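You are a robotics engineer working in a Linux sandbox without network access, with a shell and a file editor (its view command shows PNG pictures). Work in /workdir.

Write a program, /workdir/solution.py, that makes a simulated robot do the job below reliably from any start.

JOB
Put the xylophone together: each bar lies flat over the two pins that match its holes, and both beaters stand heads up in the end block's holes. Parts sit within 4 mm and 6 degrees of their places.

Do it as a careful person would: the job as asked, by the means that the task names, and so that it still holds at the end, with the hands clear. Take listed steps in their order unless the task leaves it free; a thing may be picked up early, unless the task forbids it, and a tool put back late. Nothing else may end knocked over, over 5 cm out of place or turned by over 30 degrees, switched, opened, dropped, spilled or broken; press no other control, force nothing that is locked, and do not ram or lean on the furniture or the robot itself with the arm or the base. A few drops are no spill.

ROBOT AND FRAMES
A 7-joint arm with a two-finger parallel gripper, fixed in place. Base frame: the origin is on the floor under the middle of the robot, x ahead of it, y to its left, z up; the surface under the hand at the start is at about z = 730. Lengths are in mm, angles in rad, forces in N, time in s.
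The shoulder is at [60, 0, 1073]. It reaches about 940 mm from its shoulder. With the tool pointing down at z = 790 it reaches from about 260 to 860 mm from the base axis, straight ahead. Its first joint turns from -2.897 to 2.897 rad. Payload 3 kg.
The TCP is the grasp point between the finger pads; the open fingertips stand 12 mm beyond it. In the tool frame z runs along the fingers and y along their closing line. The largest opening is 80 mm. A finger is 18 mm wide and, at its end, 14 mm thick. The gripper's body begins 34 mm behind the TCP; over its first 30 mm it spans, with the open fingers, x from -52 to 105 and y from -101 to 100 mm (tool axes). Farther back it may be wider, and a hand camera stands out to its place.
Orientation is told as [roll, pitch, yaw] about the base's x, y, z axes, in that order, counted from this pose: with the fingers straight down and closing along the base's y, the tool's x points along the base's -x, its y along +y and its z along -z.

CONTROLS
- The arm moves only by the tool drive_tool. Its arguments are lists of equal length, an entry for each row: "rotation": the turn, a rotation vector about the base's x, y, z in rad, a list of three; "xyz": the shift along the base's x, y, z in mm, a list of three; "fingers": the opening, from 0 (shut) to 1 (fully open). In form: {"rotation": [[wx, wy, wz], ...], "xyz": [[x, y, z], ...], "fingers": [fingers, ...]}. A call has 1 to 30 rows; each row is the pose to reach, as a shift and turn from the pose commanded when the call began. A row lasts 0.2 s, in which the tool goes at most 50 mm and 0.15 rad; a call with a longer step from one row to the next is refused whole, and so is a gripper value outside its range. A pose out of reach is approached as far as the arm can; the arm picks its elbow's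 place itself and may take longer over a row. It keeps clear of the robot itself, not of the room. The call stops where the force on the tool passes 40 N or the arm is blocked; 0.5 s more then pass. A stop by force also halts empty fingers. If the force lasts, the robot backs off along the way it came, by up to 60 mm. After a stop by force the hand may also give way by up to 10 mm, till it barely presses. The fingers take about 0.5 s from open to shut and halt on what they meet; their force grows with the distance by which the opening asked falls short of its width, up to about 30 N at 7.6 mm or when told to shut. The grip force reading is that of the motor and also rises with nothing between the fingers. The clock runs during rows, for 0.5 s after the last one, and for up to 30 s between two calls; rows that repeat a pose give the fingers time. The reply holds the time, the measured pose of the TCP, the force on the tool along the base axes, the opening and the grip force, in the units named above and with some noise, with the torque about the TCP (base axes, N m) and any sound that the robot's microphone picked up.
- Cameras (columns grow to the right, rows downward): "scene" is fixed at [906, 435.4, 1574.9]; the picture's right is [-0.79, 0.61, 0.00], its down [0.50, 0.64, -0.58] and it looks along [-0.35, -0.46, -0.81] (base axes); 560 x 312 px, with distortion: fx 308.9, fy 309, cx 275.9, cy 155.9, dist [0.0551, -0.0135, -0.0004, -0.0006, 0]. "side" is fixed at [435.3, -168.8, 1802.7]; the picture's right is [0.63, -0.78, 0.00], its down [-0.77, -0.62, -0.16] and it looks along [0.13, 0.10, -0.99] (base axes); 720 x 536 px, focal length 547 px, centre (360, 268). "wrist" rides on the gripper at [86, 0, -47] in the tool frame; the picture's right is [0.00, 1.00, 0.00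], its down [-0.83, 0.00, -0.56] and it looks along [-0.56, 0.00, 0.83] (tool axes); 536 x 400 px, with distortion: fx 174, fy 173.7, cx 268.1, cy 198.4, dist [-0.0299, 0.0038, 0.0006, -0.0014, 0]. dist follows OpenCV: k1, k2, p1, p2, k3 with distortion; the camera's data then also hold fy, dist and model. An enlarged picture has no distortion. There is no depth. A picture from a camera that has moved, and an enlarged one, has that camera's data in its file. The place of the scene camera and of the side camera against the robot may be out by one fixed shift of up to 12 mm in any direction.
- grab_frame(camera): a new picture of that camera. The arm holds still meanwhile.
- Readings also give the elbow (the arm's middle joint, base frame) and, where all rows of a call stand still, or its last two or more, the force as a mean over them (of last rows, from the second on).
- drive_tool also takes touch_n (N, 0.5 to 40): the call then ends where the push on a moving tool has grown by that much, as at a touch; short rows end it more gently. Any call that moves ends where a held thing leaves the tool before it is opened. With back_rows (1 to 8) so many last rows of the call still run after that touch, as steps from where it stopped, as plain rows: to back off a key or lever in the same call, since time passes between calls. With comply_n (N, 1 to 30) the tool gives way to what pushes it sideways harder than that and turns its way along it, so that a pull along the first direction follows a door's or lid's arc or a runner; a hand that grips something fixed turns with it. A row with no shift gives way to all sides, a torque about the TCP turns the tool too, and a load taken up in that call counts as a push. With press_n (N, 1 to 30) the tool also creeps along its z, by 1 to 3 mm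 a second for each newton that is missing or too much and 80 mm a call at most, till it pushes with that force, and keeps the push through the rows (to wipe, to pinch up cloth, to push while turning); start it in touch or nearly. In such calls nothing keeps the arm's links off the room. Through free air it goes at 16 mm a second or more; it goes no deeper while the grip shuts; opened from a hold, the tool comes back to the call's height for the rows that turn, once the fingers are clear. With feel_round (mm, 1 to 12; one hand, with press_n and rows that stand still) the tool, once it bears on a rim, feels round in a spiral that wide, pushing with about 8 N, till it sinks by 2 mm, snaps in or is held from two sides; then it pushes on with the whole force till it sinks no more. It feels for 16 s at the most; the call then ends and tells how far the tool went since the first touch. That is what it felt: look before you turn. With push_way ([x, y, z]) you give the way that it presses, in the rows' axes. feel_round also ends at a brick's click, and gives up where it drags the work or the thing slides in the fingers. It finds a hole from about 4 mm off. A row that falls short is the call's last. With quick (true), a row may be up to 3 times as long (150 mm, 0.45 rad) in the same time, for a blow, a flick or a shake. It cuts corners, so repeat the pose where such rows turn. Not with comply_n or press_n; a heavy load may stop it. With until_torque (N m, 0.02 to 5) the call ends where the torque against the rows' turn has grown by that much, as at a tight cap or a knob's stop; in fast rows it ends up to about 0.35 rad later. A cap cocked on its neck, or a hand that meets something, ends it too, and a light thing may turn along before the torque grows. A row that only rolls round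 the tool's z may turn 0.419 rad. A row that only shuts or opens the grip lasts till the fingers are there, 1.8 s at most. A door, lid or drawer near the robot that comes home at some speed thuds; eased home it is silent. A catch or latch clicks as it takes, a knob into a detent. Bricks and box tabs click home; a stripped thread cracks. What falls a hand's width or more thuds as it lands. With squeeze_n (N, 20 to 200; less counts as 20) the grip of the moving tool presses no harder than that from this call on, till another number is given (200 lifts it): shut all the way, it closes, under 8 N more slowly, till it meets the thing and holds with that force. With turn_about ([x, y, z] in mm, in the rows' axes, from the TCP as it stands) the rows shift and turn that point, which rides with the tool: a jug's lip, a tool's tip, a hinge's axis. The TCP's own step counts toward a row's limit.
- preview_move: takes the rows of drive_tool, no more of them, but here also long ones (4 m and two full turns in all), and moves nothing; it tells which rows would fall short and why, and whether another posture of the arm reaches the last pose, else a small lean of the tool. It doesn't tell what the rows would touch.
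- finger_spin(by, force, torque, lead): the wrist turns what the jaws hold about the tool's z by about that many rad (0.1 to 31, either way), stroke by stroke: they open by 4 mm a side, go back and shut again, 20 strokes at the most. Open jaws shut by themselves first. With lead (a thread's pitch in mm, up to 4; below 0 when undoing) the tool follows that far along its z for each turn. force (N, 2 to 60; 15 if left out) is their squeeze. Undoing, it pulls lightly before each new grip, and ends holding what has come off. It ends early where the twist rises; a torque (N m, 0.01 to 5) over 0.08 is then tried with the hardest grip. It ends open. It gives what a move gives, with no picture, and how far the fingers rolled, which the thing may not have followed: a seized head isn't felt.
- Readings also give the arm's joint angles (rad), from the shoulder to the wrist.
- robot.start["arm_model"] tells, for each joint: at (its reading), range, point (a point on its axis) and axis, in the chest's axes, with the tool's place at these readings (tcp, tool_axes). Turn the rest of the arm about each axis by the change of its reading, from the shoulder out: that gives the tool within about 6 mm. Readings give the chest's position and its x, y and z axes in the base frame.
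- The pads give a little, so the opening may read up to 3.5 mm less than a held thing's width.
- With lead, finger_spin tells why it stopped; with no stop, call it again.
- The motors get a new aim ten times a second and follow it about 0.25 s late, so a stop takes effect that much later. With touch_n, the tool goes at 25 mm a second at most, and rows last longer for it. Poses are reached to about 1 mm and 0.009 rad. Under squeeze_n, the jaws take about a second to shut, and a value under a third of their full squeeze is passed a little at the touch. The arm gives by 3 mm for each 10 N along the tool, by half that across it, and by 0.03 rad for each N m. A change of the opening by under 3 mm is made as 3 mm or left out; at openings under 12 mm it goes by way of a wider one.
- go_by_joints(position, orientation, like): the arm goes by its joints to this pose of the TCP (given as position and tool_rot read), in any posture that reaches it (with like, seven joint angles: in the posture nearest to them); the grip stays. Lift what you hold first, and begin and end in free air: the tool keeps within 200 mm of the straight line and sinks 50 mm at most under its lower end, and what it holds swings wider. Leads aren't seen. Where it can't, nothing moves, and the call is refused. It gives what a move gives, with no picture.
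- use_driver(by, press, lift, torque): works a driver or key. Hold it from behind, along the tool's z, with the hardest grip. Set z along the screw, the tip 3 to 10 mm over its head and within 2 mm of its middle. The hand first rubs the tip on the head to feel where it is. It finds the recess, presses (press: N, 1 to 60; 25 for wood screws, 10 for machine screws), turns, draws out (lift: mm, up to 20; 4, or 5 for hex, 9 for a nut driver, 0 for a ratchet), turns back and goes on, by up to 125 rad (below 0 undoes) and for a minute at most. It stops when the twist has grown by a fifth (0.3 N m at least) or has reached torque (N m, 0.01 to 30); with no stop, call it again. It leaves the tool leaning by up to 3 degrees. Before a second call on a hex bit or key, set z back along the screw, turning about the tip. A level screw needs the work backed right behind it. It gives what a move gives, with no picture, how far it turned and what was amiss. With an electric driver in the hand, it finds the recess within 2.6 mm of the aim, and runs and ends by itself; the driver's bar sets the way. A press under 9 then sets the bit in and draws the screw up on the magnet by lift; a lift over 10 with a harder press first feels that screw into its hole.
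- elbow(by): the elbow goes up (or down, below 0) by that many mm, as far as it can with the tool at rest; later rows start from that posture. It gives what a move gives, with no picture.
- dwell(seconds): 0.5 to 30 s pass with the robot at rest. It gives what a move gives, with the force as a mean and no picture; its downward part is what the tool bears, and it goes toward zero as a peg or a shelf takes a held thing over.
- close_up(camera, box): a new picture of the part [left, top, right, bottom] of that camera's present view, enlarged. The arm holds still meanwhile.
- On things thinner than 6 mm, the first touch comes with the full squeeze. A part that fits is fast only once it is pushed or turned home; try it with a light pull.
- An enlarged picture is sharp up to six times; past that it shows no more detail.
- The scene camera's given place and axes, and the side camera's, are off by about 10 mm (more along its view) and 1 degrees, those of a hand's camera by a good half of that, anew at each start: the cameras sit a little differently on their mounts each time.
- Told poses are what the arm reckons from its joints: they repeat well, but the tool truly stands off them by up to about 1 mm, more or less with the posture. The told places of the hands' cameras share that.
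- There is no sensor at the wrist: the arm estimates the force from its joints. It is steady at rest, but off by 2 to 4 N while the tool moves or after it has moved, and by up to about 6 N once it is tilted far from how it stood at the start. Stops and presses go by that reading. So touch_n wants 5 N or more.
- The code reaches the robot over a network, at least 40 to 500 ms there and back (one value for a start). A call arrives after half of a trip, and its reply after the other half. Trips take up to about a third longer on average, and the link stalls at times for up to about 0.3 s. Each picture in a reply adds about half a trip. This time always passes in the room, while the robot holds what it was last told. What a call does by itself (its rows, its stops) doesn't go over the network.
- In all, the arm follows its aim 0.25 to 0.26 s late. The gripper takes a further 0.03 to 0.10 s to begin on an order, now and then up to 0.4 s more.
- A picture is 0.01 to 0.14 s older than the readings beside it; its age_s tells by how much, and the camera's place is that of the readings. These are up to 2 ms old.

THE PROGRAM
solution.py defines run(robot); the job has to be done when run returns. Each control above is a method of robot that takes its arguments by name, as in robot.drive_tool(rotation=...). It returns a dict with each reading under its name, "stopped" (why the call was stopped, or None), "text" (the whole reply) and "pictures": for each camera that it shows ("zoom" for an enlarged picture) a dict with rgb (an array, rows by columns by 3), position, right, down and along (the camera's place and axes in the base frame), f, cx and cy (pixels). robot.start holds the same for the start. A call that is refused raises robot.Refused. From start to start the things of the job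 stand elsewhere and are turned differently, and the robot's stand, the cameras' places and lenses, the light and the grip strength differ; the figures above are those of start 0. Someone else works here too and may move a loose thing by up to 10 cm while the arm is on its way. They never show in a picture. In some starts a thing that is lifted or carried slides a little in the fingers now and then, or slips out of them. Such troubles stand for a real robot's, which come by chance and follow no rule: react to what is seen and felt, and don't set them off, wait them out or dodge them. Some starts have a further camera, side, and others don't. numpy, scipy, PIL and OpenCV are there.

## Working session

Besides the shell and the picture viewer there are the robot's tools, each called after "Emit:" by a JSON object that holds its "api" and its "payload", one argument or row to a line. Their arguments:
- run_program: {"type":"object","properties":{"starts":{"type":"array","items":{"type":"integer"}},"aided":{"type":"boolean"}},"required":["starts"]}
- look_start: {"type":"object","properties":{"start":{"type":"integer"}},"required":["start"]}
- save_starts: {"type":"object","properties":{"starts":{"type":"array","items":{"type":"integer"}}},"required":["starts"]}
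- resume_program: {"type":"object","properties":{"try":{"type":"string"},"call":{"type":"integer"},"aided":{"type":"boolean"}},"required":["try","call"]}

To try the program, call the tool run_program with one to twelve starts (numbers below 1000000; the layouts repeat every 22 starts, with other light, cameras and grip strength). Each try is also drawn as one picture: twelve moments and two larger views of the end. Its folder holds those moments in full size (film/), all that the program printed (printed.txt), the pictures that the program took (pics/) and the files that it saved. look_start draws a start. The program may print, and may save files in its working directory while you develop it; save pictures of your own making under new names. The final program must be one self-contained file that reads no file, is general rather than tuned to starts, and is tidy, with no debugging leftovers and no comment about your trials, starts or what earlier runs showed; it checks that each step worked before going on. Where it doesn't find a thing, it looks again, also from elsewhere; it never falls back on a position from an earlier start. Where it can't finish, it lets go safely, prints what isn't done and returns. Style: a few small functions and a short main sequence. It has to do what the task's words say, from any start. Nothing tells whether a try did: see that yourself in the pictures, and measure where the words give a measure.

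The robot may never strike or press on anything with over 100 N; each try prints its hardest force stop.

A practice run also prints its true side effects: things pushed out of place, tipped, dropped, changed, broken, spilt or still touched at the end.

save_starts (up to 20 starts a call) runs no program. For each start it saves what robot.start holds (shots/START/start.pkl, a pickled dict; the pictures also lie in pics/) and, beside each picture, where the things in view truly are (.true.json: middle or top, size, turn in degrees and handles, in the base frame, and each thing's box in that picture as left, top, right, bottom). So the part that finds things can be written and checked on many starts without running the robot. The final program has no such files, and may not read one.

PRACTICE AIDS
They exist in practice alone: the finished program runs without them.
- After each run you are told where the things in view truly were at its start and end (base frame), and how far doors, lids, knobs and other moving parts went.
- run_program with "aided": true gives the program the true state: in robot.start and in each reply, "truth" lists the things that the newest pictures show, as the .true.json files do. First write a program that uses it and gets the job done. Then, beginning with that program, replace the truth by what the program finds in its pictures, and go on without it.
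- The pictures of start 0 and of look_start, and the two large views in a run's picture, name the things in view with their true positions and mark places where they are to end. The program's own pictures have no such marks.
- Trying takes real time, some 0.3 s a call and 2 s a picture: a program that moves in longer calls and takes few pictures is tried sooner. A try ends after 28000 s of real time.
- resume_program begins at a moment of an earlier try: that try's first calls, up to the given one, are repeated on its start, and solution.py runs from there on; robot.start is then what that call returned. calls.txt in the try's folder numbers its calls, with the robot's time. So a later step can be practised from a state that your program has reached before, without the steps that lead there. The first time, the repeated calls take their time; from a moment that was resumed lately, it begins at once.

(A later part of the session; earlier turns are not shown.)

View /workdir/m.png

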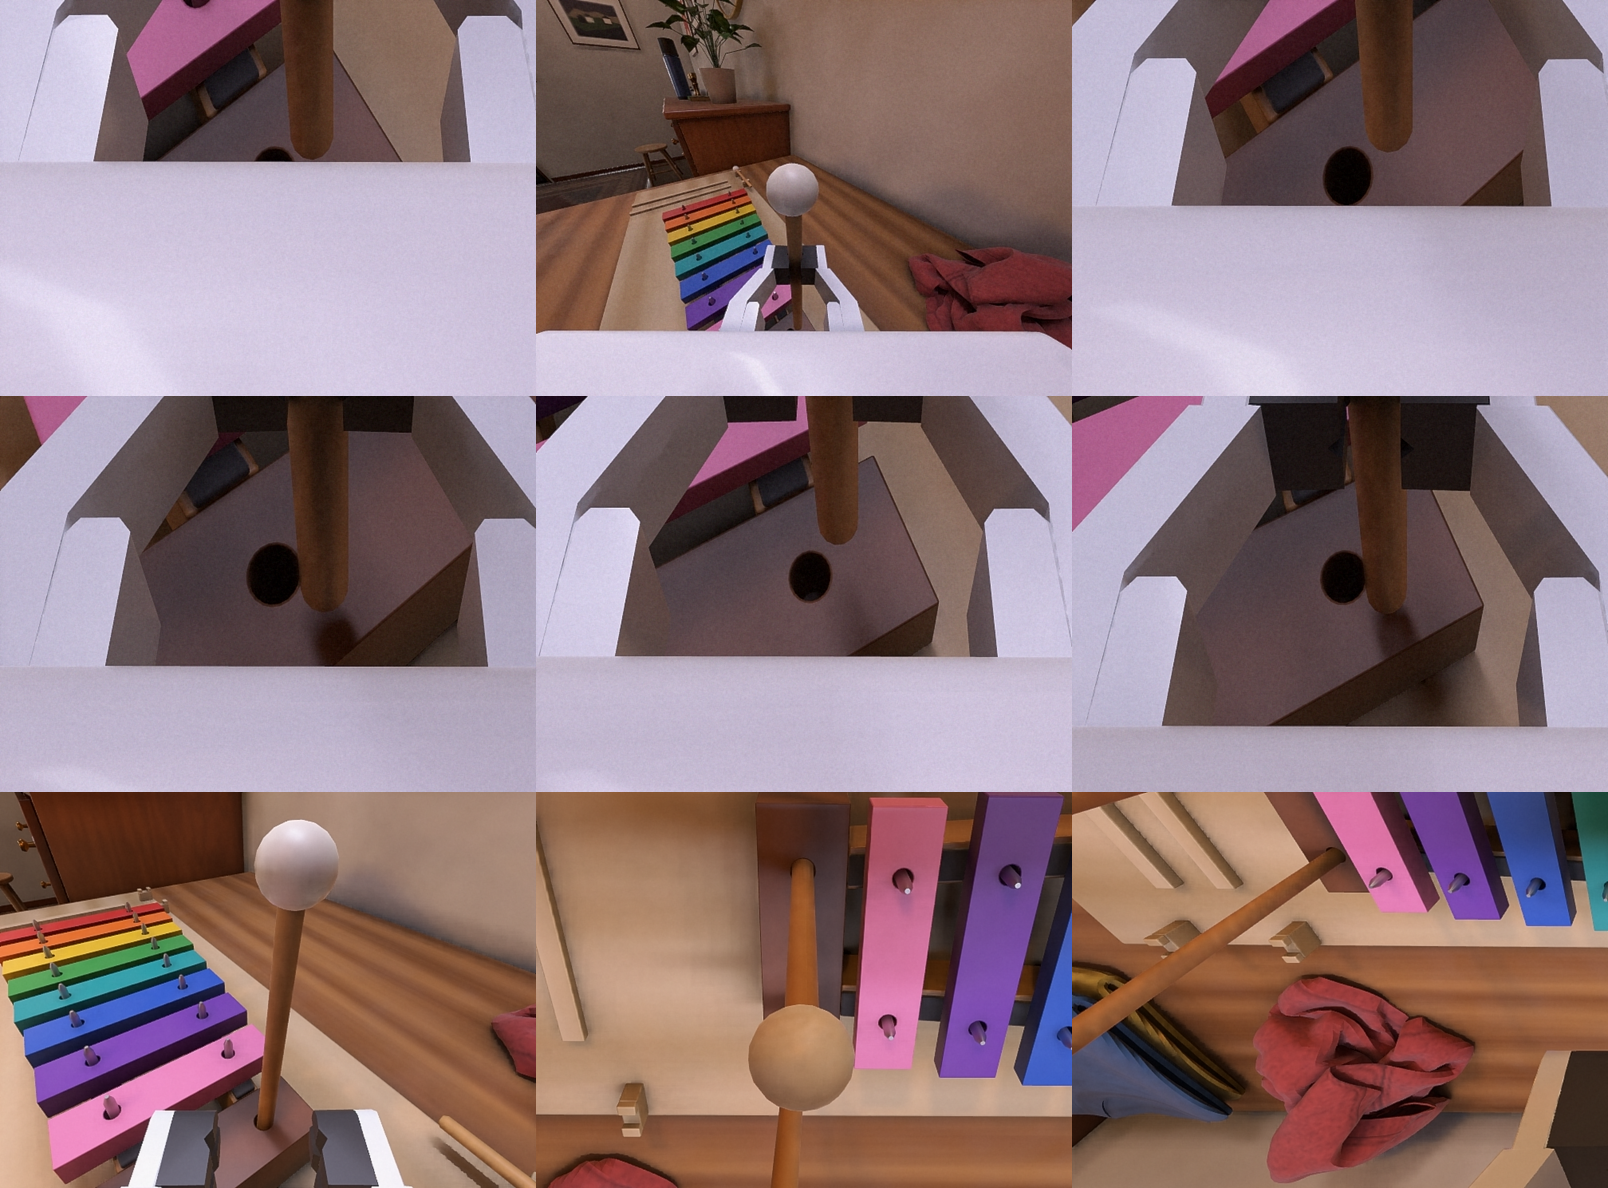

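```bash
cd /workdir; ls; cat mk.sh; wc -l src/*; cat src/a_head.py src/b_models.py
```

```text
bak
cal.pkl
devlib.py
devtail.py
dv.py
geo.py
m.png
m2.png
m_scene0.png
m_scene1.png
m_wrist0.png
m_wrist1.png
mk.sh
mont.py
pics
rp.py
runs
shots
show.py
solution.py
src
start0
t1.py
t10.py
t11.py
t12.py
t13.py
t14.py
t2.py
t3.py
t4.py
t5.py
t6.py
t7.py
t8.py
t9.py
tr.sh
vlog.py
#!/bin/bash
cd /workdir; cat src/*.py > solution.py; [ "$1" = final ] || cat devtail.py >> solution.py; python -c "import ast;ast.parse(open('solution.py').read())"; wc -l solution.py
   81 src/a_head.py
  226 src/b_models.py
  230 src/c_vision.py
  135 src/d_arm.py
  502 src/e_job.py
 1174 total
"""Puts the xylophone together.

Every part is found by fitting its outline to pictures of the hand camera, whose mount is
first calibrated on the xylophone's frame. Lengths are in mm, poses are 4x4 matrices.
"""
from contextlib import suppress
from copy import copy
from functools import lru_cache
from itertools import product

import cv2
import numpy as np
from numpy.linalg import inv, norm
from scipy.ndimage import gaussian_filter1d, maximum_filter1d
from scipy.optimize import least_squares
from scipy.spatial.transform import Rotation

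X, Y, Z = np.eye(3)
TABLE = 730.0
SHOULDER = np.array([60.0, 0.0, 1073.0])
FINGERTIP = 12.0                    # how far the fingers stand beyond the TCP
FINGERS_DOWN = np.diag([-1.0, 1.0, -1.0])
UPRIGHT = np.c_[Z, -Y, X]


class Trouble(Exception):
    """A step did not work."""


class Impasse(Trouble):
    """A step cannot be begun as things stand."""


# ---------------------------------------------------------------- geometry

def turn(vector):
    return Rotation.from_rotvec(vector).as_matrix()


def turn_between(a, b):
    """The rotation vector, in the base frame, that takes pose a's axes to pose b's."""
    return Rotation.from_matrix(b[:3, :3] @ a[:3, :3].T).as_rotvec()


def pose(place=(0, 0, 0), axes=np.eye(3)):
    matrix = np.eye(4)
    matrix[:3, :3], matrix[:3, 3] = axes, place
    return matrix


def step(six):
    """A small motion from a shift in mm and a turn in hundredths of a radian."""
    return pose(six[:3], turn(six[3:] / 100))


def apply(matrix, points):
    return np.asarray(points, float) @ matrix[:3, :3].T + matrix[:3, 3]


def raised(matrix, by):
    return pose(by * Z) @ matrix


def levelled(where):
    """The nearest pose that has x level and one of the other axes upright."""
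    roll = np.pi / 2 * round(np.arctan2(where[2, 1], where[2, 2]) / (np.pi / 2))
    return pose(where[:3, 3], turn(heading(where[:3, 0]) * Z) @ turn(roll * X))


def unit(vectors):
    return vectors / np.maximum(norm(vectors, axis=-1, keepdims=True), 1e-9)


def heading(vector):
    return np.arctan2(vector[1], vector[0])


def wrap(angle):
    return (angle + np.pi) % (2 * np.pi) - np.pi


# ---------------------------------------------------------------- the parts' shapes
# An outline has a row for each sample: its place, the edge's direction, the way out of
# the shape, and what the inside looks like.

PLAIN, DARK, OWN = 0, 1, 2


def samples(places, along, out, inside):
    count = len(places)
    return np.c_[places, np.broadcast_to(along, (count, 3)),
                 np.broadcast_to(out, (count, 3)), np.full(count, inside)]


def line(a, b, out, inside, every=3.0):
    count = max(int(norm(b - a) / every), 2)
    places = a + np.outer((np.arange(count) + 0.5) / count, b - a)
    return samples(places, unit(b - a), out, inside)


def ring(centre, axis, radius, inside, count=16):
    first = unit(np.cross(axis, X if abs(axis[0]) < 0.9 else Y))
    angle = np.arange(count)[:, None] * 2 * np.pi / count
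    out = np.cos(angle) * first + np.sin(angle) * np.cross(axis, first)
    return samples(centre + radius * out, np.cross(axis, out), out, inside)


def rod(a, b, radius, eye, every=3.0):
    """The two flanks of a round rod as the eye sees them."""
    axis = unit(b - a)
    sight = (eye - a) - (eye - a) @ axis * axis
    sine = min(radius / max(norm(sight), 1e-6), 1.0)
    flanks = [sine * unit(sight) + side * np.sqrt(1 - sine ** 2) * np.cross(axis, unit(sight))
              for side in (-1, 1)]
    return np.vstack([line(a + radius * out, b + radius * out, out, PLAIN, every)
                      for out in flanks])


class Box:
    def __init__(self, size, where):
        self.half, self.where = np.asarray(size, float) / 2, where

    def at(self, matrix):
        return Box(2 * self.half, matrix @ self.where)

    def outline(self, eye, inside):
        """Samples of the edges that part a face in view from one that is turned away."""
        eye, axes, rows = apply(inv(self.where), eye), np.eye(3), []
        for a, b, c in ((0, 1, 2), (1, 2, 0), (2, 0, 1)):
            for sb, sc in ((1, 1), (1, -1), (-1, 1), (-1, -1)):
                if (sb * eye[b] > self.half[b]) != (sc * eye[c] > self.half[c]):
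                    out = sb * axes[b] + sc * axes[c]
                    ends = [apply(self.where, (out + s * axes[a]) * self.half) for s in (-1, 1)]
                    rows.append(line(*ends, self.where[:3, :3] @ unit(out), inside))
        return np.vstack(rows) if rows else np.zeros((0, 10))

    def hides(self, eye, points, margin=0.5):
        back = inv(self.where)
        eye, half = apply(back, eye), self.half + margin
        sight = apply(back, points) - eye + 1e-9
        low, high = (-half - eye) / sight, (half - eye) / sight
        enters, leaves = np.minimum(low, high).max(-1), np.maximum(low, high).min(-1)
        return (enters < leaves) & (enters < 1) & (leaves > 0)

    def distance(self, points):
        return norm(np.maximum(abs(apply(inv(self.where), points)) - self.half, 0), axis=-1)


def surface_points(boxes, every=20):
    points = []
    for box in boxes:
        ticks = [np.linspace(-h, h, int(2 * h / every) + 2) for h in box.half]
        points.append(apply(box.where, np.stack(np.meshgrid(*ticks), -1).reshape(-1, 3)))
    return np.vstack(points)


def darkness(rgb):
    return -2.5 * np.log(rgb[..., 0] + 10)


def share(hits, among, least):
    """The share of hits among some samples, of which there should be at least so many."""
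    return hits[among].sum() / max(among.sum(), least)


# A model tells its boxes, its outline, the tone that sets it off, and the score from which a fit
# is `sure`; for the search, the height of its face, the grain in mm, the turns to try and the ways
# it `rests`. `where` is its pose as last seen. A part also has its `seat` on the frame, the `slack`
# allowed there, and its freedom when loose, gripped and seated: how far each way to move (shifts
# along x, y, z, then turns about them) is left to the pictures.

class Frame:
    """Origin under its middle, y from the beaters' block to the wide end, z up."""
    name, where = "frame", None
    FELT, PIN_TOP, BLOCK_TOP, HOLE_DEPTH = 40.2, 64.0, 37.7, 29.0
    SLOTS = -121.4 + 37.0 * np.arange(8)            # the pairs of pins along y
    SPANS = 60.2 + 4.44 * np.arange(8)              # from pin to pin in each pair
    HOLES = np.array([[28.0, -157.0, BLOCK_TOP], [-28.0, -157.0, BLOCK_TOP]])
    HOLE_RADIUS, PIN_RADIUS, FELT_WIDTH = 4.55, 2.4, 11.6
    ENDS = (104.8, 33.6, BLOCK_TOP, -157.0), (134.5, 17.2, BLOCK_TOP, 165.3)
    face, grain, turns = 39.0, 3.0, np.radians(np.arange(0, 360, 2))
    sure = 0.66
    tone = staticmethod(darkness)

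    def __init__(self):
        self.ends = [Box(end[:3], pose([0, end[3], end[2] / 2])) for end in self.ENDS]
        slope = (self.SPANS[1] - self.SPANS[0]) / 2 / (self.SLOTS[1] - self.SLOTS[0])
        middle = self.SPANS.mean() / 2, self.SLOTS.mean()
        rails = [pose([s * middle[0], middle[1], 0], turn(-s * slope * Z)) for s in (-1, 1)]
        self.felts = [Box((self.FELT_WIDTH, 292, 2), raised(r, self.FELT - 1)) for r in rails]
        self.wood = self.ends + [Box((14, 296, 38), raised(r, 19)) for r in rails]
        self.pins = [np.array([s * span / 2, y, self.FELT])
                     for y, span in zip(self.SLOTS, self.SPANS) for s in (-1, 1)]
        height = self.PIN_TOP - self.FELT
        self.boxes = self.wood + [Box((5, 5, height), pose(pin + height / 2 * Z)) for pin in self.pins]
        self.fitted = set()                         # the parts that are on it

    def outline(self, eye):
        ends = np.vstack([box.outline(eye, DARK) for box in self.ends])
        felts = np.vstack([box.outline(eye, DARK) for box in self.felts])
        rows = [ends[ends[:, 2] > 12], felts[abs(felts[:, 4]) > 0.9][::2]]
        rows += [ring(hole, Z, self.HOLE_RADIUS, DARK, 24) for hole in self.HOLES]
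        rows += [rod(pin + 5 * Z, pin + 19 * Z, self.PIN_RADIUS, eye, 4)
                 for pin in self.pins if norm((eye - pin)[:2]) > 0.4 * (eye - pin)[2]]
        rows = np.vstack(rows)
        hidden = [box.hides(eye, rows[:, :3], -0.7) for box in self.wood]
        hidden += [box.at(part.seat).hides(eye, rows[:, :3], 1.2)
                   for part in self.fitted for box in part.boxes]
        return rows[~np.any(hidden, axis=0)]

    def score(self, hits, rows, colours):
        return hits.mean()


class Hole:
    """One of the end block's holes, in the frame's axes."""
    name, sure = "hole", 0.6
    tone, score = staticmethod(darkness), Frame.score

    def __init__(self, centre):
        self.centre = centre

    def outline(self, eye):
        return ring(self.centre, Z, Frame.HOLE_RADIUS, DARK, 90)


class Bar:
    """Origin in its middle, x along it, z through its holes."""
    where = None
    WIDTH, THICK, HOLE_RADIUS = 25.0, 12.7, 3.6
    face, grain, turns = THICK / 2, 1.5, np.radians(np.arange(0, 180, 3))
    rests, sure, slack = [pose(), pose(axes=turn(np.pi / 2 * X))], 0.68, 4.5
    loose, gripped, seated = [20, 20, 20, 10, 20, 20], [20, 1, 20, 0, 20, 0.3], [20, 20, 0, 0, 0, 20]

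    def __init__(self, colour, length, hue, hue_range, saturation):
        self.name, self.length, self.span = colour + " bar", length, 0.555 * length
        self.hue, self.hue_range, self.saturation = hue, hue_range, saturation
        self.boxes = [Box((length, self.WIDTH, self.THICK), pose())]
        pins = np.argmin(abs(Frame.SPANS - self.span))
        self.seat = pose([0, Frame.SLOTS[pins], Frame.FELT + self.THICK / 2])

    def tone(self, rgb):
        hue, saturation, _ = cv2.split(cv2.cvtColor(np.float32(rgb / 255), cv2.COLOR_RGB2HSV))
        off = ((hue - self.hue + 180) % 360 - 180) / self.hue_range
        return np.exp(-off ** 2 / 2) * np.clip((saturation - self.saturation) / 0.2, 0, 1)

    def outline(self, eye):
        top = np.sign(eye[2]) * self.THICK / 2 * Z
        holes = [ring(top + s * self.span / 2 * X, Z, self.HOLE_RADIUS, DARK)
                 for s in (-1, 1) if abs(eye[2]) > 0.3 * norm(eye)]
        return np.vstack([self.boxes[0].outline(eye, OWN)] + holes)

    def score(self, hits, rows, colours):
        """The outline has to fit, the ends and holes in particular, and the colour too."""
        return min(hits.mean(), 0.3 + share(hits, abs(rows[:, 3]) < 0.9, 12),
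                   4 * self.tone(colours[None, rows[:, 9] == OWN]).mean())


class Beater:
    """Origin in its middle, x from the handle's end to the head."""
    name, where, seat = "beater", None, None
    LENGTH, WIDTH, HEAD = 159.2, 7.9, 11.0
    TIP, BALL = -LENGTH / 2 * X, (LENGTH / 2 - HEAD) * X
    face, grain, turns = 0.0, 1.5, np.radians(np.arange(0, 360, 2))
    rests, sure, slack = [pose()], 0.52, 8.0
    loose, gripped, seated = [20, 20, 20, 0, 20, 20], [20, 1, 6, 0, 4, 0.1], [0, 20, 20, 0, 20, 20]
    boxes = [Box((LENGTH, WIDTH, WIDTH), pose()), Box([2 * HEAD] * 3, pose(BALL))]

    @staticmethod
    def tone(rgb):
        return 2.5 * np.log(rgb.min(-1) + 20)

    def outline(self, eye):
        sight, sine = unit(eye - self.BALL), self.HEAD / norm(eye - self.BALL)
        ball = ring(self.BALL + sine * self.HEAD * sight, sight,
                    self.HEAD * np.sqrt(1 - sine ** 2), OWN, 48)
        shaft = rod(self.TIP + 2 * X, self.BALL - self.HEAD * X, self.WIDTH / 2, eye)
        shaft = shaft[unit(eye - shaft[:, :3]) @ sight < np.sqrt(1 - sine ** 2)]
        end = ring(self.TIP, X, self.WIDTH / 2 - 0.4, PLAIN)
        end = end[end[:, 6:9] @ unit(eye * [0, 1, 1]) * np.sign(eye[0] - self.TIP[0]) > 0.5]
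        end[:, 6:9] = -X
        return np.vstack([ball, shaft, end])

    def score(self, hits, rows, colours):
        """Both the shaft and the head have to fit."""
        return min(share(hits, rows[:, 9] == kind, 24) for kind in (PLAIN, OWN))


# colour, length, hue, its range, the least saturation
BARS = [("pink", 109, 328, 13, 0.15), ("purple", 117, 274, 15, 0.25), ("blue", 125, 226, 13, 0.25),
        ("teal", 133, 182, 15, 0.2), ("green", 141, 122, 22, 0.15), ("yellow", 149, 44, 6, 0.45),
        ("orange", 157, 19, 5, 0.5), ("red", 165, 358, 7, 0.35)]


def corners(thing):
    return apply(thing.where, surface_points(thing.boxes, 400))


def hand_boxes(opening):
    """The ridge of the gripper's body, and its fingers, in the tool frame."""
    boxes = [Box((18, 204, 70), pose([0, 0, -69]))]
    for side in (-1, 1):
        boxes.append(Box((18, 14, 19), pose([0, side * (opening / 2 + 7), FINGERTIP - 9.5])))
        boxes.append(Box((21, 21, 28), pose([0, side * (opening / 2 + 18.5), -21])))
    return boxes
```

```bash
cd /workdir; cat src/c_vision.py src/d_arm.py
```

```text
# ---------------------------------------------------------------- seeing

ANY_WAY, FLAT, SHIFTED = [20] * 6, [20, 20, 0, 0, 0, 20], [20, 20, 0, 0, 0, 0]


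def camera_pose(picture):
    axes = np.array([picture["right"], picture["down"], picture["along"]], float).T
    return pose(picture["position"], Rotation.from_matrix(axes).as_matrix())


class View:
    """An undistorted picture, its camera's pose, and the boxes that may block the sight."""

    def __init__(self, picture, camera, hand=None, screens=()):
        self.rgb = cv2.GaussianBlur(np.float32(picture["rgb"]), (0, 0), 0.7)
        self.f, self.centre = picture["f"], np.array([picture["cx"], picture["cy"]])
        self.camera, self.hand, self.screens = camera, hand, list(screens)

    def behind(self, screens):
        other = copy(self)
        other.screens = self.screens + screens
        return other

    def pixels(self, points):
        local = apply(inv(self.camera), points)
        return np.float32(local[..., :2] / np.maximum(local[..., 2:], 1e-3) * self.f + self.centre)

    def colours(self, points):
        return cv2.remap(self.rgb, self.pixels(points).clip(-1, 9999), None, cv2.INTER_LINEAR,
                         borderMode=cv2.BORDER_REPLICATE)

    def sees(self, points):
        pixels = self.pixels(points)
        seen = ((pixels > 2) & (pixels < np.array(self.rgb.shape[1::-1]) - 3)).all(-1)
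        for box in self.screens:
            seen &= ~box.hides(self.camera[:3, 3], points)
        return seen


def edge_strength(model, colours, inside, blur):
    """How much each step of the colour profiles looks like the way out of the model."""
    def slope(values):
        return gaussian_filter1d(values, blur, axis=1, order=1, mode="nearest") * 2.5 * blur

    strength = norm(slope(colours), axis=-1) / (colours.mean((1, 2))[:, None] + 30)
    for kind, tone in ((DARK, darkness), (OWN, model.tone)):
        rows = inside == kind
        if rows.any():
            fall = maximum_filter1d(-slope(tone(colours[rows])), 2 * int(2 * blur) + 1, axis=1)
            strength[rows] *= np.clip((0.25 if kind == OWN else 0) + 3 * fall, 0, 1)
    return strength


def match(view, model, where, reach):
    """Seeks each outline sample's edge up to `reach` mm to either side.

    Gives the samples in sight, the edges as planes through the camera, and which were found.
    """
    eye = view.camera[:3, 3]
    rows = model.outline(apply(inv(where), eye))
    rows = rows[view.sees(apply(where, rows[:, :3]))]
    if len(rows) == 0:
        return rows, np.zeros((0, 3)), np.zeros(0, bool)
    places = apply(where, rows[:, :3])
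    along, out = rows[:, 3:6] @ where[:3, :3].T, rows[:, 6:9] @ where[:3, :3].T
    across = unit(np.cross(along, places - eye))
    across *= np.sign((across * out).sum(1))[:, None]
    pixel = np.median(norm(places - eye, axis=1)) / view.f
    offsets = np.linspace(-1, 1, 49) * (reach + 2 * pixel)
    spacing = offsets[1] - offsets[0]
    profile = places[:, None] + offsets[:, None] * across[:, None]
    colours = np.mean([view.colours(profile + s * along[:, None]) for s in (-0.5, 0, 0.5)], axis=0)
    strength = edge_strength(model, colours, rows[:, 9], max(0.6 * pixel / spacing, 1.2))
    peaks = (strength >= np.roll(strength, 1, 1)) & (strength > np.roll(strength, -1, 1))
    merit = (peaks * np.sqrt(strength) * np.exp(-0.5 * (offsets / reach) ** 2))[:, 2:-2]
    best, index = merit.argmax(1) + 2, np.arange(len(rows))
    before, peak, after = (strength[index, best + k] for k in (-1, 0, 1))
    shift = np.clip((after - before) / (2 * (2 * peak - before - after) + 1e-9), -1, 1)
    edges = places + (offsets[best] + shift * spacing)[:, None] * across
    planes = unit(np.cross(along, edges - eye)) @ view.camera[:3, :3]
    return rows, planes, (merit.max(1) > 0) & (peak > 0.05)


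def misfit(rows, planes, in_camera):
    return (apply(in_camera, rows[:, :3]) * planes).sum(1)


def fit(views, model, start, freedom, within):
    """Moves the model onto edges up to `within` mm away; gives its pose and the agreement."""
    freedom, six = np.asarray(freedom, float), np.zeros(6)
    free = freedom > 0
    for reach in [reach for reach in (10, 6, 4, 2.5, 1.5, 1) if reach <= within]:
        matches = [match(view, model, start @ step(six), reach) for view in views]
        found = [(rows[ok], planes[ok], inv(view.camera) @ start)
                 for view, (rows, planes, ok) in zip(views, matches)]
        if sum(len(rows) for rows, _, _ in found) < 25:
            return start, 0.0

        def errors(values):
            six[free] = values
            moved = step(six)
            return np.concatenate([misfit(rows, planes, base @ moved) for rows, planes, base in found]
                                  + [0.5 * values / freedom[free]])

        six[free] = least_squares(errors, six[free], loss="cauchy", f_scale=reach / 4, max_nfev=15).x
    where = start @ step(six)
    return where, agreement(views, model, where)


def agreement(views, model, where):
    """From 0 to 1, how well the pictures show the model at that pose."""
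    hits, seen, colours = [], [], []
    for view in views:
        rows, planes, ok = match(view, model, where, 1.5)
        if len(rows):
            allowed = max(0.7, 0.6 * norm((view.camera - where)[:3, 3]) / view.f)
            hits.append(ok & (abs(misfit(rows, planes, inv(view.camera) @ where)) < allowed))
            seen.append(rows)
            colours.append(view.colours(apply(where, rows[None, :, :3] - 3 * rows[:, 6:9]))[0])
    if sum(map(len, hits)) < 50:
        return 0.0
    return float(model.score(*map(np.concatenate, (hits, seen, colours))))


def plan_maps(view, model, middle, half):
    """The picture as seen from above at one height: the model's tone, and the edges' directions."""
    ticks = np.arange(-half, half + 1) * model.grain
    grid = np.dstack(np.meshgrid(ticks, ticks) + (np.zeros((len(ticks),) * 2),)) + middle
    rgb = view.colours(grid)
    seen = cv2.erode(np.float32(view.sees(grid)), np.ones((3, 3)))
    logs = np.log(rgb + 20)
    dx, dy = (cv2.Sobel(logs, cv2.CV_32F, *order, scale=1 / 8) for order in ((1, 0), (0, 1)))
    total = (dx * dx + dy * dy).sum(-1) + 0.004
    tone = np.float32(model.tone(rgb))
    if not isinstance(model, Bar):
        tone = np.tanh(1.5 * (tone - cv2.blur(tone, (21, 21))))
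    maps = np.dstack([tone, (dx * dx - dy * dy).sum(-1) / total, (2 * dx * dy).sum(-1) / total])
    return cv2.GaussianBlur(maps * seen[..., None], (0, 0), 0.8)


def template(model, rows, yaw, half):
    """What plan_maps should show where the outline `rows` lies turned by yaw."""
    places, out = rows[:, :3] @ turn(yaw * Z).T, unit((rows[:, 6:9] @ turn(yaw * Z).T)[:, :2])
    toned = rows[:, 9] == (DARK if isinstance(model, Frame) else OWN)
    angle = 2 * np.arctan2(out[:, 1], out[:, 0])
    picture = np.zeros((2 * half + 1, 2 * half + 1, 3), np.float32)
    for channel, offset, weights in ((0, -3.5, toned / toned.sum()), (0, 4, -0.5 * toned / toned.sum()),
                                     (1, 0, np.cos(angle) / len(rows)), (2, 0, np.sin(angle) / len(rows))):
        u, v = np.rint((places[:, :2] + offset * out) / model.grain + half).astype(int).T
        np.add.at(picture[..., channel], (v, u), weights)
    return picture


def search(view, model, middle, radius, heights, lying=np.eye(4), count=4):
    """The likeliest level poses of the model within `radius` of a place, best first."""
    rows = model.outline(apply(inv(lying), 1e4 * Z))
    rows = np.c_[apply(lying, rows[:, :3]), rows[:, 3:6], rows[:, 6:9] @ lying[:3, :3].T, rows[:, 9]]
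    half, room = int((norm(rows[:, :2], axis=1).max() + 6) / model.grain) + 1, int(radius / model.grain)
    maps = [plan_maps(view, model, np.array([*middle[:2], z + model.face]), half + room) for z in heights]
    peaks = []
    for yaw in model.turns:
        pattern = template(model, rows, yaw, half)
        for z, plan in zip(heights, maps):
            scores = cv2.matchTemplate(plan, pattern, cv2.TM_CCORR)
            for _ in range(2):
                _, score, _, spot = cv2.minMaxLoc(scores)
                peaks.append((score, *(middle[:2] + (np.array(spot) - room) * model.grain), z, yaw))
                cv2.circle(scores, spot, int(30 / model.grain), -9, -1)
    chosen = []
    for _, x, y, z, yaw in sorted(peaks, reverse=True):
        guess = pose([x, y, z], turn(yaw * Z)) @ lying
        if all(norm((guess - other)[:2, 3]) > 15 or guess[:3, 0] @ other[:3, 0] < 0.9 for other in chosen):
            chosen.append(guess)
            if len(chosen) == count:
                break
    return chosen


def best(fits):
    return max(fits, key=lambda found: found[1])


def spot(view, model, middle, radius, heights, freedom, count=3):
    """Searches the picture; gives the pose that fits best, and its agreement."""
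    return best(fit([view], model, guess, freedom, 10)
                for guess in search(view, model, middle, radius, heights, count=count))


def fit_level(view, part, start, within=10):
    start = levelled(start)
    return fit([view], part, start, np.r_[20, 20, 20, 20 * abs(start[2, :3]).round()], within)


def fit_loose(view, part, start):
    """Fits a part that rests on something: level, unless a slant is plainly better."""
    level, level_score = fit_level(view, part, start, 6)
    where, score = best(fit([view], part, guess, part.loose, 10) for guess in (start, level))
    return (level, level_score) if level_score > max(score - 0.1, part.sure) else (where, score)


def solve_mount(views, frame, sightings, mount):
    """Finds the hand camera's mount and the frame's pose from views of the frame.

    `sightings` are the frame's poses as each view alone has them.
    """
    middle = np.median([where[:3, 3] for where in sightings], axis=0)
    start = pose(middle, turn(heading(np.sum([where[:3, 0] for where in sightings], axis=0)) * Z))
    values = np.zeros(10)

    def result(values):
        return mount @ step(values[:6]), start @ step(np.r_[values[6:9], 0, 0, values[9]])

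    for reach in (1.5, 2, 1.5, 1):
        matches = [match(view, frame, where, reach) for view, where in zip(views, sightings)]

        def errors(values):
            camera, where = result(values)
            return np.concatenate([misfit(rows[ok], planes[ok], inv(view.hand @ camera) @ where)
                                   for view, (rows, planes, ok) in zip(views, matches)])

        if not values.any():
            values = least_squares(errors, values, loss="soft_l1").x
        values = least_squares(errors, values, loss="cauchy", f_scale=0.5).x
        camera, where = result(values)
        sightings = [where] * len(views)
        for view in views:
            view.camera = view.hand @ camera
    return camera, where


# ---------------------------------------------------------------- moving

def attitude(yaw, lean=(0, 0, 0)):
    """Tool axes: fingers down, turned by yaw, then leaned by a level rotation vector."""
    return turn(lean) @ turn(yaw * Z) @ FINGERS_DOWN


def wrist_turn(hand):
    """The pose as place, yaw and lean; the yaw is the one within the last joint's range."""
    sideways = np.cross(-Z, hand[:3, 2])
    lean = unit(sideways) * np.arctan2(norm(sideways), -hand[2, 2])
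    yaw = heading(-turn(-lean) @ hand[:3, 0])
    middle = heading(hand[:3, 3] - SHOULDER) + np.pi / 4
    return np.r_[hand[:3, 3], middle + wrap(yaw - middle), lean]


def stretch(hand):
    """How far the arm would have to stretch, in mm, beyond what it does with ease."""
    wrist = apply(hand, -207 * Z) - SHOULDER
    along = wrist @ hand[:3, 2]
    return np.hypot(along, norm(wrist - along * hand[:3, 2]) - 88) - 711


def path(start, goal, stride):
    """Poses from start to goal, at most `stride` mm (or that many 300ths of a radian) apart."""
    a, b = wrist_turn(start), wrist_turn(goal)
    count = int(max(norm(b[:3] - a[:3]), 300 * (abs(b[3] - a[3]) + norm(b[4:] - a[4:]))) / stride) + 1
    return [pose(q[:3], attitude(q[3], q[4:])) for q in np.linspace(a, b, count + 1)[1:]]


@lru_cache
def hand_hull(opening):
    """Points on the fingers and, with room to spare, on the body, camera and wrist."""
    bulk = [Box((72, 212, 76), pose([0, 0, -69])), Box((165, 56, 56), pose([26, 0, -59])),
            Box((110, 110, 130), pose([0, 0, -165]))]
    return np.vstack([surface_points(hand_boxes(opening)[1:], 3), surface_points(bulk, 9)])


class Arm:
    """The robot's controls in terms of absolute poses."""

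    def __init__(self, robot):
        self.robot, self.state = robot, robot.start
        self.aim, self.opening = self.hand, 80.0
        self.lens = robot.start["pictures"]["wrist"]
        self.mount = inv(self.hand) @ camera_pose(self.lens)

    @property
    def hand(self):
        axes = Rotation.from_euler("xyz", self.state["tool_rot"]).as_matrix() @ FINGERS_DOWN
        return pose(self.state["position"], axes)

    @property
    def width(self):
        return self.state["gripper_width"]

    def drive(self, poses, **options):
        """Runs through the poses; gives False if the arm was stopped or fell short."""
        for first in range(0, len(poses), 20):
            rows = poses[first:first + 20]
            try:
                self.state = self.robot.drive_tool(
                    xyz=[(row - self.aim)[:3, 3].tolist() for row in rows],
                    rotation=[turn_between(self.aim, row).tolist() for row in rows],
                    fingers=[self.opening / 80] * len(rows), **options)
            except self.robot.Refused:
                return False
            if self.state["stopped"] or "out of reach" in self.state["text"]:
                self.aim = self.hand
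                return False
            # The reckoned aim is drawn toward the measured pose, so that it cannot drift.
            last = rows[-1]
            self.aim = pose(0.7 * last[:3, 3] + 0.3 * self.hand[:3, 3],
                            turn(0.3 * turn_between(last, self.hand)) @ last[:3, :3])
        return True

    def move(self, *goals, stride=30):
        poses = [self.aim]
        for goal in goals:
            poses += path(poses[-1], goal, stride)
        if not self.drive(poses[1:] + poses[-1:]):
            raise Trouble(self.state["stopped"] or "a pose is out of reach")

    def feel_to(self, goal, stride=4, force=7):
        """Goes toward the goal till something is touched; gives the way that is left."""
        self.drive(path(self.aim, goal, stride) + [goal], touch_n=force)
        return norm((goal - self.hand)[:3, 3])

    def feel_round(self):
        """Presses down, and feels in a spiral for a hole to sink into."""
        self.drive([self.aim] * 2, press_n=9, feel_round=4, push_way=[0, 0, -1])
        self.aim = self.hand

    def back_off(self, by):
        """Draws the hand back along the fingers, as far as it will go."""
        self.drive(path(self.aim, self.aim @ pose(-by * Z), 12))

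    def grip(self, opening):
        self.opening = float(min(opening, 80))
        self.drive([self.aim] * 3)

    def facing(self, target, axes, distance, angle=0.35):
        """The hand's pose that has the target that far from the camera, leaned to stay in reach."""
        seen_at = self.mount[:3, 3] + distance * np.array([-np.sin(angle), 0, np.cos(angle)])
        outward = unit(np.cross(target - SHOULDER, Z))
        for lean in np.arange(0, 1.0, 0.05):
            leaned = turn(lean * outward) @ axes
            hand = pose(target - leaned @ seen_at, leaned)
            if stretch(hand) < -10:
                break
        return hand

    def look(self, points=None):
        """A picture of the hand camera, enlarged to the points if they are given."""
        height, width = self.lens["rgb"].shape[:2]
        size = np.array([width, height])
        low, high = np.zeros(2), size
        if points is not None:
            pixels = View(self.lens, self.hand @ self.mount).pixels(points).clip(0, size)
            middle = (pixels.min(0) + pixels.max(0)) / 2
            half = size / 2 * np.clip((np.ptp(pixels, axis=0) + 24) / size, 0.2, 1).max()
            middle = middle.clip(half, size - half)
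            low, high = middle - half, middle + half
        box = [int(round(edge)) for edge in (*low, *high)]
        picture = self.robot.close_up(camera="wrist", box=box)["pictures"]["zoom"]
        hand = self.hand
        own = [box.at(hand) for box in hand_boxes(self.width)]
        return View(picture, hand @ self.mount, hand, own)

    def look_from_room(self, camera):
        height, width = self.robot.start["pictures"][camera]["rgb"].shape[:2]
        picture = self.robot.close_up(camera=camera, box=[0, 0, width, height])["pictures"]["zoom"]
        return View(picture, camera_pose(picture))
```

```bash
cd /workdir; sed -n 1,330p src/e_job.py
```

```text
# ---------------------------------------------------------------- the workplace

# Views for the calibration: how far along the frame, the hand's yaw and lean, the camera's distance.
CALIBRATION = [(-70, 1.57, 0 * X, 160), (-80, 0, 0.5 * X, 180), (-80, 0, 0 * X, 140),
               (0, 0, -0.45 * Y, 200), (0, 0, 0.35 * Y, 180), (80, 0, 0 * X, 140),
               (80, 0, -0.5 * X, 180), (70, -1.57, 0 * X, 160)]
# Views for the survey: places round the frame, and the hand's yaw.
SURVEY = [(0, 290, 0), (0, -290, 0), (0, 0, 0), (120, -290, 0.5), (120, 0, 0), (120, 260, -0.5),
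          (-170, 260, 0.5), (-170, 0, 0), (-170, -290, -0.5)]


class Bench:
    """The arm, what is known of the things, and the ways to look at them and get to them."""

    def __init__(self, robot):
        self.arm, self.frame = Arm(robot), Frame()
        self.bars, self.beaters = [Bar(*row) for row in BARS], [Beater(), Beater()]
        self.held, self.hold = None, None           # the part in the hand, and its pose there
        self.taken = None                           # the hand's pose where it took that part
        self.misses = []                            # places where a grasp has failed
        self.done = set()                           # the parts that were seen in their seats

    def solids(self, *but):
        return [box.at(thing.where) for thing in [self.frame] + self.bars + self.beaters
                if thing.where is not None and thing not in (self.held, *but) for box in thing.boxes]

    def clearance(self, hand, opening, *but):
        """The least distance from the hand to the things and to the surface they are on."""
        points = apply(hand, hand_hull(opening))
        floor = min([self.frame.where[2, 3]] + [corners(part)[:, 2].min() for part in but])
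        near = [box for box in self.solids(*but) if box.distance(hand[:3, 3]) < 260]
        return min([points[:, 2].min() - floor] + [box.distance(points).min() for box in near])

    def travel(self, goal):
        """Goes to the goal, over everything that is in the way."""
        arm, points = self.arm, hand_hull(80)[::5]
        if self.held:
            points = np.vstack([points, apply(self.hold, surface_points(self.held.boxes))])
        level = TABLE if self.frame.where is None else self.frame.where[2, 3]
        posts = [part.where[:3, 3] for part in self.beaters if part in self.frame.fitted]
        rows, height = [arm.aim] + path(arm.aim, goal, 35), 0
        for row in rows:
            swept = apply(row, points)
            least = np.full(len(swept), level + Frame.PIN_TOP + 12)
            for post in posts:
                least[norm((swept - post)[:, :2], axis=1) < 25] = post[2] + Beater.LENGTH / 2 + 15
            if (least > swept[:, 2]).any():
                height = max(height, row[2, 3] + (least - swept[:, 2]).max())
        arm.move(*[raised(row, max(height - row[2, 3], 0)) for row in rows], goal, stride=42)

    def face(self, place, yaw=0.0, distance=300):
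        """Brings the camera over a place."""
        known = self.frame.where is not None
        along = heading(self.frame.where[:3, 0] if known else place - SHOULDER)
        goal = self.arm.facing(place, attitude(along + yaw), distance, 0.4)
        while known and self.clearance(goal, 80) < 20:
            goal = raised(goal, 10)
        self.travel(goal)

    def past_held(self, view):
        """The view without what the held part covers."""
        boxes = self.held.boxes if self.held else []
        return view.behind([box.at(view.hand @ self.hold) for box in boxes])

    # The frame

    def find_frame(self):
        """Takes hints from every camera in turn and looks at each from above."""
        arm, frame = self.arm, self.frame
        heights = TABLE + np.array([0, 12, 24])
        for camera in sorted(arm.robot.start["pictures"], key=("side", "scene", "wrist").index):
            view = arm.look() if camera == "wrist" else arm.look_from_room(camera)
            for hint in search(view, frame, SHOULDER + 300 * X, 700, heights[1:2], count=2):
                place = apply(hint, frame.face * Z)
                self.face(place)
                where, score = spot(arm.look(), frame, place, 130, heights, ANY_WAY)
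                if score > frame.sure:
                    frame.where = levelled(where)
                    return
        raise Trouble("it is not to be seen")

    def calibrate(self):
        """Looks at the frame from many sides, to learn how the camera sits on the hand."""
        arm, frame = self.arm, self.frame
        views, sightings = [], []
        for y, yaw, lean, distance in CALIBRATION:
            axes = attitude(heading(frame.where[:3, 0]) + yaw, frame.where[:3, :3] @ lean)
            self.travel(arm.facing(apply(frame.where, [0, y, frame.FELT]), axes, distance))
            view = arm.look(corners(frame))
            heights = frame.where[2, 3] + np.array([-15, 0, 15])
            where, score = spot(view, frame, frame.where[:3, 3], 45, heights, ANY_WAY)
            if score > frame.sure:
                views.append(view)
                sightings.append(where)
        if len(views) < 6:
            raise Trouble("too few views show it")
        mount, where = solve_mount(views, frame, sightings, arm.mount)
        if min(agreement([view], frame, where) for view in views) < frame.sure - 0.1:
            raise Trouble("its views disagree")
        arm.mount, frame.where = mount, where

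    def move_frame(self, found, sure):
        """Takes over a new pose of the frame if it is sure enough."""
        where, score = found
        if score > sure:
            self.frame.where = where
            for part in self.frame.fitted:
                part.where = where @ part.seat
        return score > sure

    def see_frame(self, view):
        frame = self.frame
        return self.move_frame(fit([self.past_held(view)], frame, frame.where, FLAT, 4), frame.sure)

    def find_frame_again(self):
        frame = self.frame
        for yaw in (0, 0.6, -0.6):
            self.face(apply(frame.where, frame.face * Z), yaw, 250)
            view, place = self.past_held(self.arm.look()), frame.where[:3, 3]
            if self.see_frame(view) or self.move_frame(
                    spot(view, frame, place, 150, place[2:], FLAT, 6), frame.sure):
                return
        raise Trouble("the frame is lost")

    # The parts

    def near_seat(self, part, where):
        if part.seat is None:
            return False
        off = inv(self.frame.where @ part.seat) @ where
        return norm(off[:3, 3]) < part.slack and norm(off[1:3, 0]) < part.slack / 50

    def count_in(self, part):
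        """From now on the part is taken to be in its seat, and to move with the frame."""
        self.frame.fitted.add(part)
        part.where = self.frame.where @ part.seat

    def confirm(self, part, guess):
        """Looks closely, from where the hand is, whether the part lies near the guessed pose."""
        view = self.arm.look(apply(guess, 1.2 * surface_points(part.boxes, 400)))
        where, score = fit_loose(view, part, guess)
        twins = [other.where for other in self.beaters if part in self.beaters and other is not part]
        if (score < part.sure or abs(where[2, 0]) > 0.75 or not -25 < where[2, 3] - TABLE < 125
                or any(twin is not None and norm((where - twin) @ [*Beater.BALL, 1]) < 15 for twin in twins)):
            return False
        part.where = where
        self.frame.fitted.discard(part)
        if self.near_seat(part, where):
            self.count_in(part)
        return True

    def see_part(self, part, view, middle, thorough):
        """Searches the picture for the part, and looks closely at what may be it."""
        heights = self.frame.where[2, 3] + np.array([-2, 15, 32, 50, 70] if thorough else [15])
        fits = [(fit_loose if thorough else fit_level)(view, part, guess)
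                for lying in (part.rests if thorough else part.rests[:1])
                for guess in search(view, part, middle, 210, heights, lying)]
        fits.sort(key=lambda found: -found[1])
        return any(self.confirm(part, where) for where, score in fits[:3] if score > 0.6 * part.sure)

    def survey(self, parts, places, thorough=True):
        """Looks from place after place till the parts are found; gives those that are not."""
        for x, y, yaw in places:
            if parts:
                place = apply(self.frame.where, [x, y, 15])
                self.face(place, yaw)
                view = self.arm.look()
                parts = [part for part in parts if not self.see_part(part, view, place, thorough)]
        return parts

    def find_again(self, part):
        """Searches round the place where the part was, then everywhere."""
        places = [] if part.where is None else [
            (*(inv(self.frame.where) @ part.where)[:2, 3], yaw) for yaw in (0, 0.8)]
        if part not in self.frame.fitted:
            part.where = None
        if self.survey([part], places + SURVEY):
            raise Impasse("it is not to be seen")

    def see_in_hand(self, *views):
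        """Measures how the held part sits in the fingers, where it may have slid."""
        part, hand = self.held, views[0].hand
        fits = [fit(views, part, hand @ self.hold, part.gripped, 4)]
        if fits[0][1] < part.sure + 0.1:
            slides = [hand @ pose([x, 0, z], turn(angle * Y)) @ self.hold for x, z, angle
                      in product(range(-24, 25, 4), range(-6, 7, 3), np.arange(-0.4, 0.41, 0.05))]
            slides.sort(key=lambda slid: -agreement(views[:1], part, slid))
            fits += [fit(views, part, slid, part.gripped, 2.5) for slid in slides[:6]]
        where, score = best(fits)
        if score < part.sure:
            raise Trouble("it is not seen in the hand")
        self.hold = inv(hand) @ where

    def see_in_seat(self, part):
        """Whether the part is seen in its seat from where the hand is, and nowhere better."""
        frame = self.frame
        screens = self.solids(part, frame) + [box.at(frame.where) for box in frame.ends]
        view = self.arm.look(corners(part)).behind(screens)
        where, score = fit([view], part, part.where, part.seated, 4)
        _, otherwise = fit([view], part, where, part.loose, 6)
        return score > max(part.sure, otherwise - 0.1) and self.near_seat(part, where)


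# ---------------------------------------------------------------- picking up

def on_edge(part):
    return isinstance(part, Bar) and abs(part.where[2, 1]) > abs(part.where[2, 2])


def bar_grasps(bar):
    """Ways to take a bar across its middle, as (cost, the hand's pose, the opening)."""
    along = bar.where[:3, 0]
    up, height, width = (1, bar.WIDTH, bar.THICK) if on_edge(bar) else (2, bar.THICK, bar.WIDTH)
    down = -bar.where[:3, up] * np.sign(bar.where[2, up])
    for way, shift, pitch, roll, room in product((1, -1), range(-42, 43, 14), np.arange(-6, 7) * 0.06,
                                                 (0, -0.15, 0.15, -0.3, 0.3), (18, 8)):
        axes = np.c_[way * along, np.cross(down, way * along), down] @ turn(roll * X) @ turn(pitch * Y)
        place = bar.where[:3, 3] + shift * along - (height / 2 + 3 + 4 * abs(pitch)) * down
        cost = 60 * abs(pitch) + 300 * abs(roll) + abs(shift) + 18 - room
        yield cost, pose(place, axes), width + room


def beater_grasps(beater):
    """Ways to take a beater by its shaft, with its head on the camera's side."""
    along = beater.where[:3, 0]
    across = unit(np.cross(along, Z))
    for reach, roll, short in product(range(70, 111, 8), np.arange(-11, 12) * 0.04, (1, 4, 7)):
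        axes = np.c_[along, across, np.cross(along, across)] @ turn(roll * X)
        place = apply(beater.where, beater.TIP) + reach * along - short * axes[:, 2]
        yield 30 * abs(roll) + 0.7 * abs(reach - 94) + 3 * short, pose(place, axes), 17.0


def plan_grasp(bench, part):
    """The best grasp that is in reach and has room; sets the fingers' opening for it."""
    def cost(grasp):
        """It grows as the joints near their limits and the camera sticks out from the bench."""
        own, hand, _ = grasp
        twist = wrist_turn(hand)[3] - heading(hand[:3, 3] - SHOULDER) - np.pi / 4
        return (own + 50 * max(abs(twist) - 2.5, 0) + 5 * max(stretch(hand) + 2, 0)
                + 0.03 * norm(apply(inv(bench.frame.where) @ hand, 100 * X))
                + 25 * sum(norm(hand[:3, 3] - miss) < 9 for miss in bench.misses))

    grasps = (bar_grasps if isinstance(part, Bar) else beater_grasps)(part)
    for _, hand, opening in sorted(grasps, key=cost):
        if stretch(hand) < 5 and bench.clearance(hand, opening, part) > 0.8:
            bench.arm.opening = opening
            return hand
    raise Impasse("there is no room to take it")


def hover_over(bench, part):
    """Goes over the part till it is seen from there to lie as planned; gives the grasp."""
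    grasp = plan_grasp(bench, part)
    for _ in range(3):
        bench.travel(raised(grasp, 65))
        if not bench.confirm(part, part.where):
            raise Trouble("it is not where it was")
        planned, grasp = grasp, plan_grasp(bench, part)
        if norm((grasp - planned)[:3], axis=0) @ [60, 60, 0, 1] < 25:
            return grasp
    bench.travel(raised(grasp, 65))
    return grasp


def pick_up(bench, part):
    arm, grasp = bench.arm, hover_over(bench, part)
    arm.move(grasp @ pose(-24 * Z))
    if arm.feel_to(grasp) < 4:
        arm.grip(0)
    if abs(arm.width - (part.THICK if on_edge(part) else part.WIDTH) + 1) > 2:
        bench.misses.append(grasp[:3, 3])
        raise Trouble("the fingers do not get hold of it")
    # The fingers square the part up. A bar's x is counted away from the camera.
    hold = inv(grasp) @ part.where
    along = unit(hold[:3, 0] * [1, 0, 1]) * (-np.sign(hold[0, 0]) if isinstance(part, Bar) else 1)
    bench.hold = pose(hold[:3, 3] * [1, 0, 1], np.c_[along, Y, np.cross(along, Y)])
    bench.held, bench.taken = part, grasp
    arm.move(raised(grasp, 50), stride=12)
    if on_edge(part):
        lay_flat(bench, part)
        raise Trouble("it stood on its edge")


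def lay_flat(bench, bar):
    """Leans a bar that was taken on its edge past its balance, and lets it sink onto a face."""
    arm, foot = bench.arm, pose((bar.WIDTH + 3) * Z)
    for lift, roll in product(range(6, 70, 4), (0.65, -0.65)):
        hand = raised(bench.taken @ foot @ pose(axes=turn(roll * X)) @ inv(foot), lift)
        if stretch(hand) < 0 and bench.clearance(hand, 30, bar) > 2:
            break
    arm.move(raised(hand, 40), hand, stride=15)
    bench.held = None
    arm.grip(30)


# ---------------------------------------------------------------- putting in

def hand_for(bench, seat, lift=0.0):
    """The hand's pose that has the held part `lift` mm over a seat."""
    return raised(bench.frame.where @ seat, lift) @ inv(bench.hold)


def let_go(bench, opening):
    bench.arm.grip(opening)
    bench.count_in(bench.held)
    bench.held = None


def line_up(bench, seat, lift, look):
    """Brings the held part `lift` mm over a seat; `look` measures both from there."""
    ends = surface_points(bench.held.boxes, 400)
    for _ in range(5):
        bench.travel(hand_for(bench, seat, lift))
        if not look():
            bench.find_frame_again()
        elif abs(apply((bench.arm.hand - hand_for(bench, seat, lift)) @ bench.hold, ends)).max() < 4:
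            return
    raise Trouble("it does not line up")


def seat_bar(bench, bar):
    """Lowers the bar over the pins that match its holes, as far as the fingers have room."""
    arm, pins = bench.arm, Frame.PIN_TOP - Frame.FELT

    def look():
        view = arm.look()
        bench.see_in_hand(view)
        return bench.see_frame(view)
```

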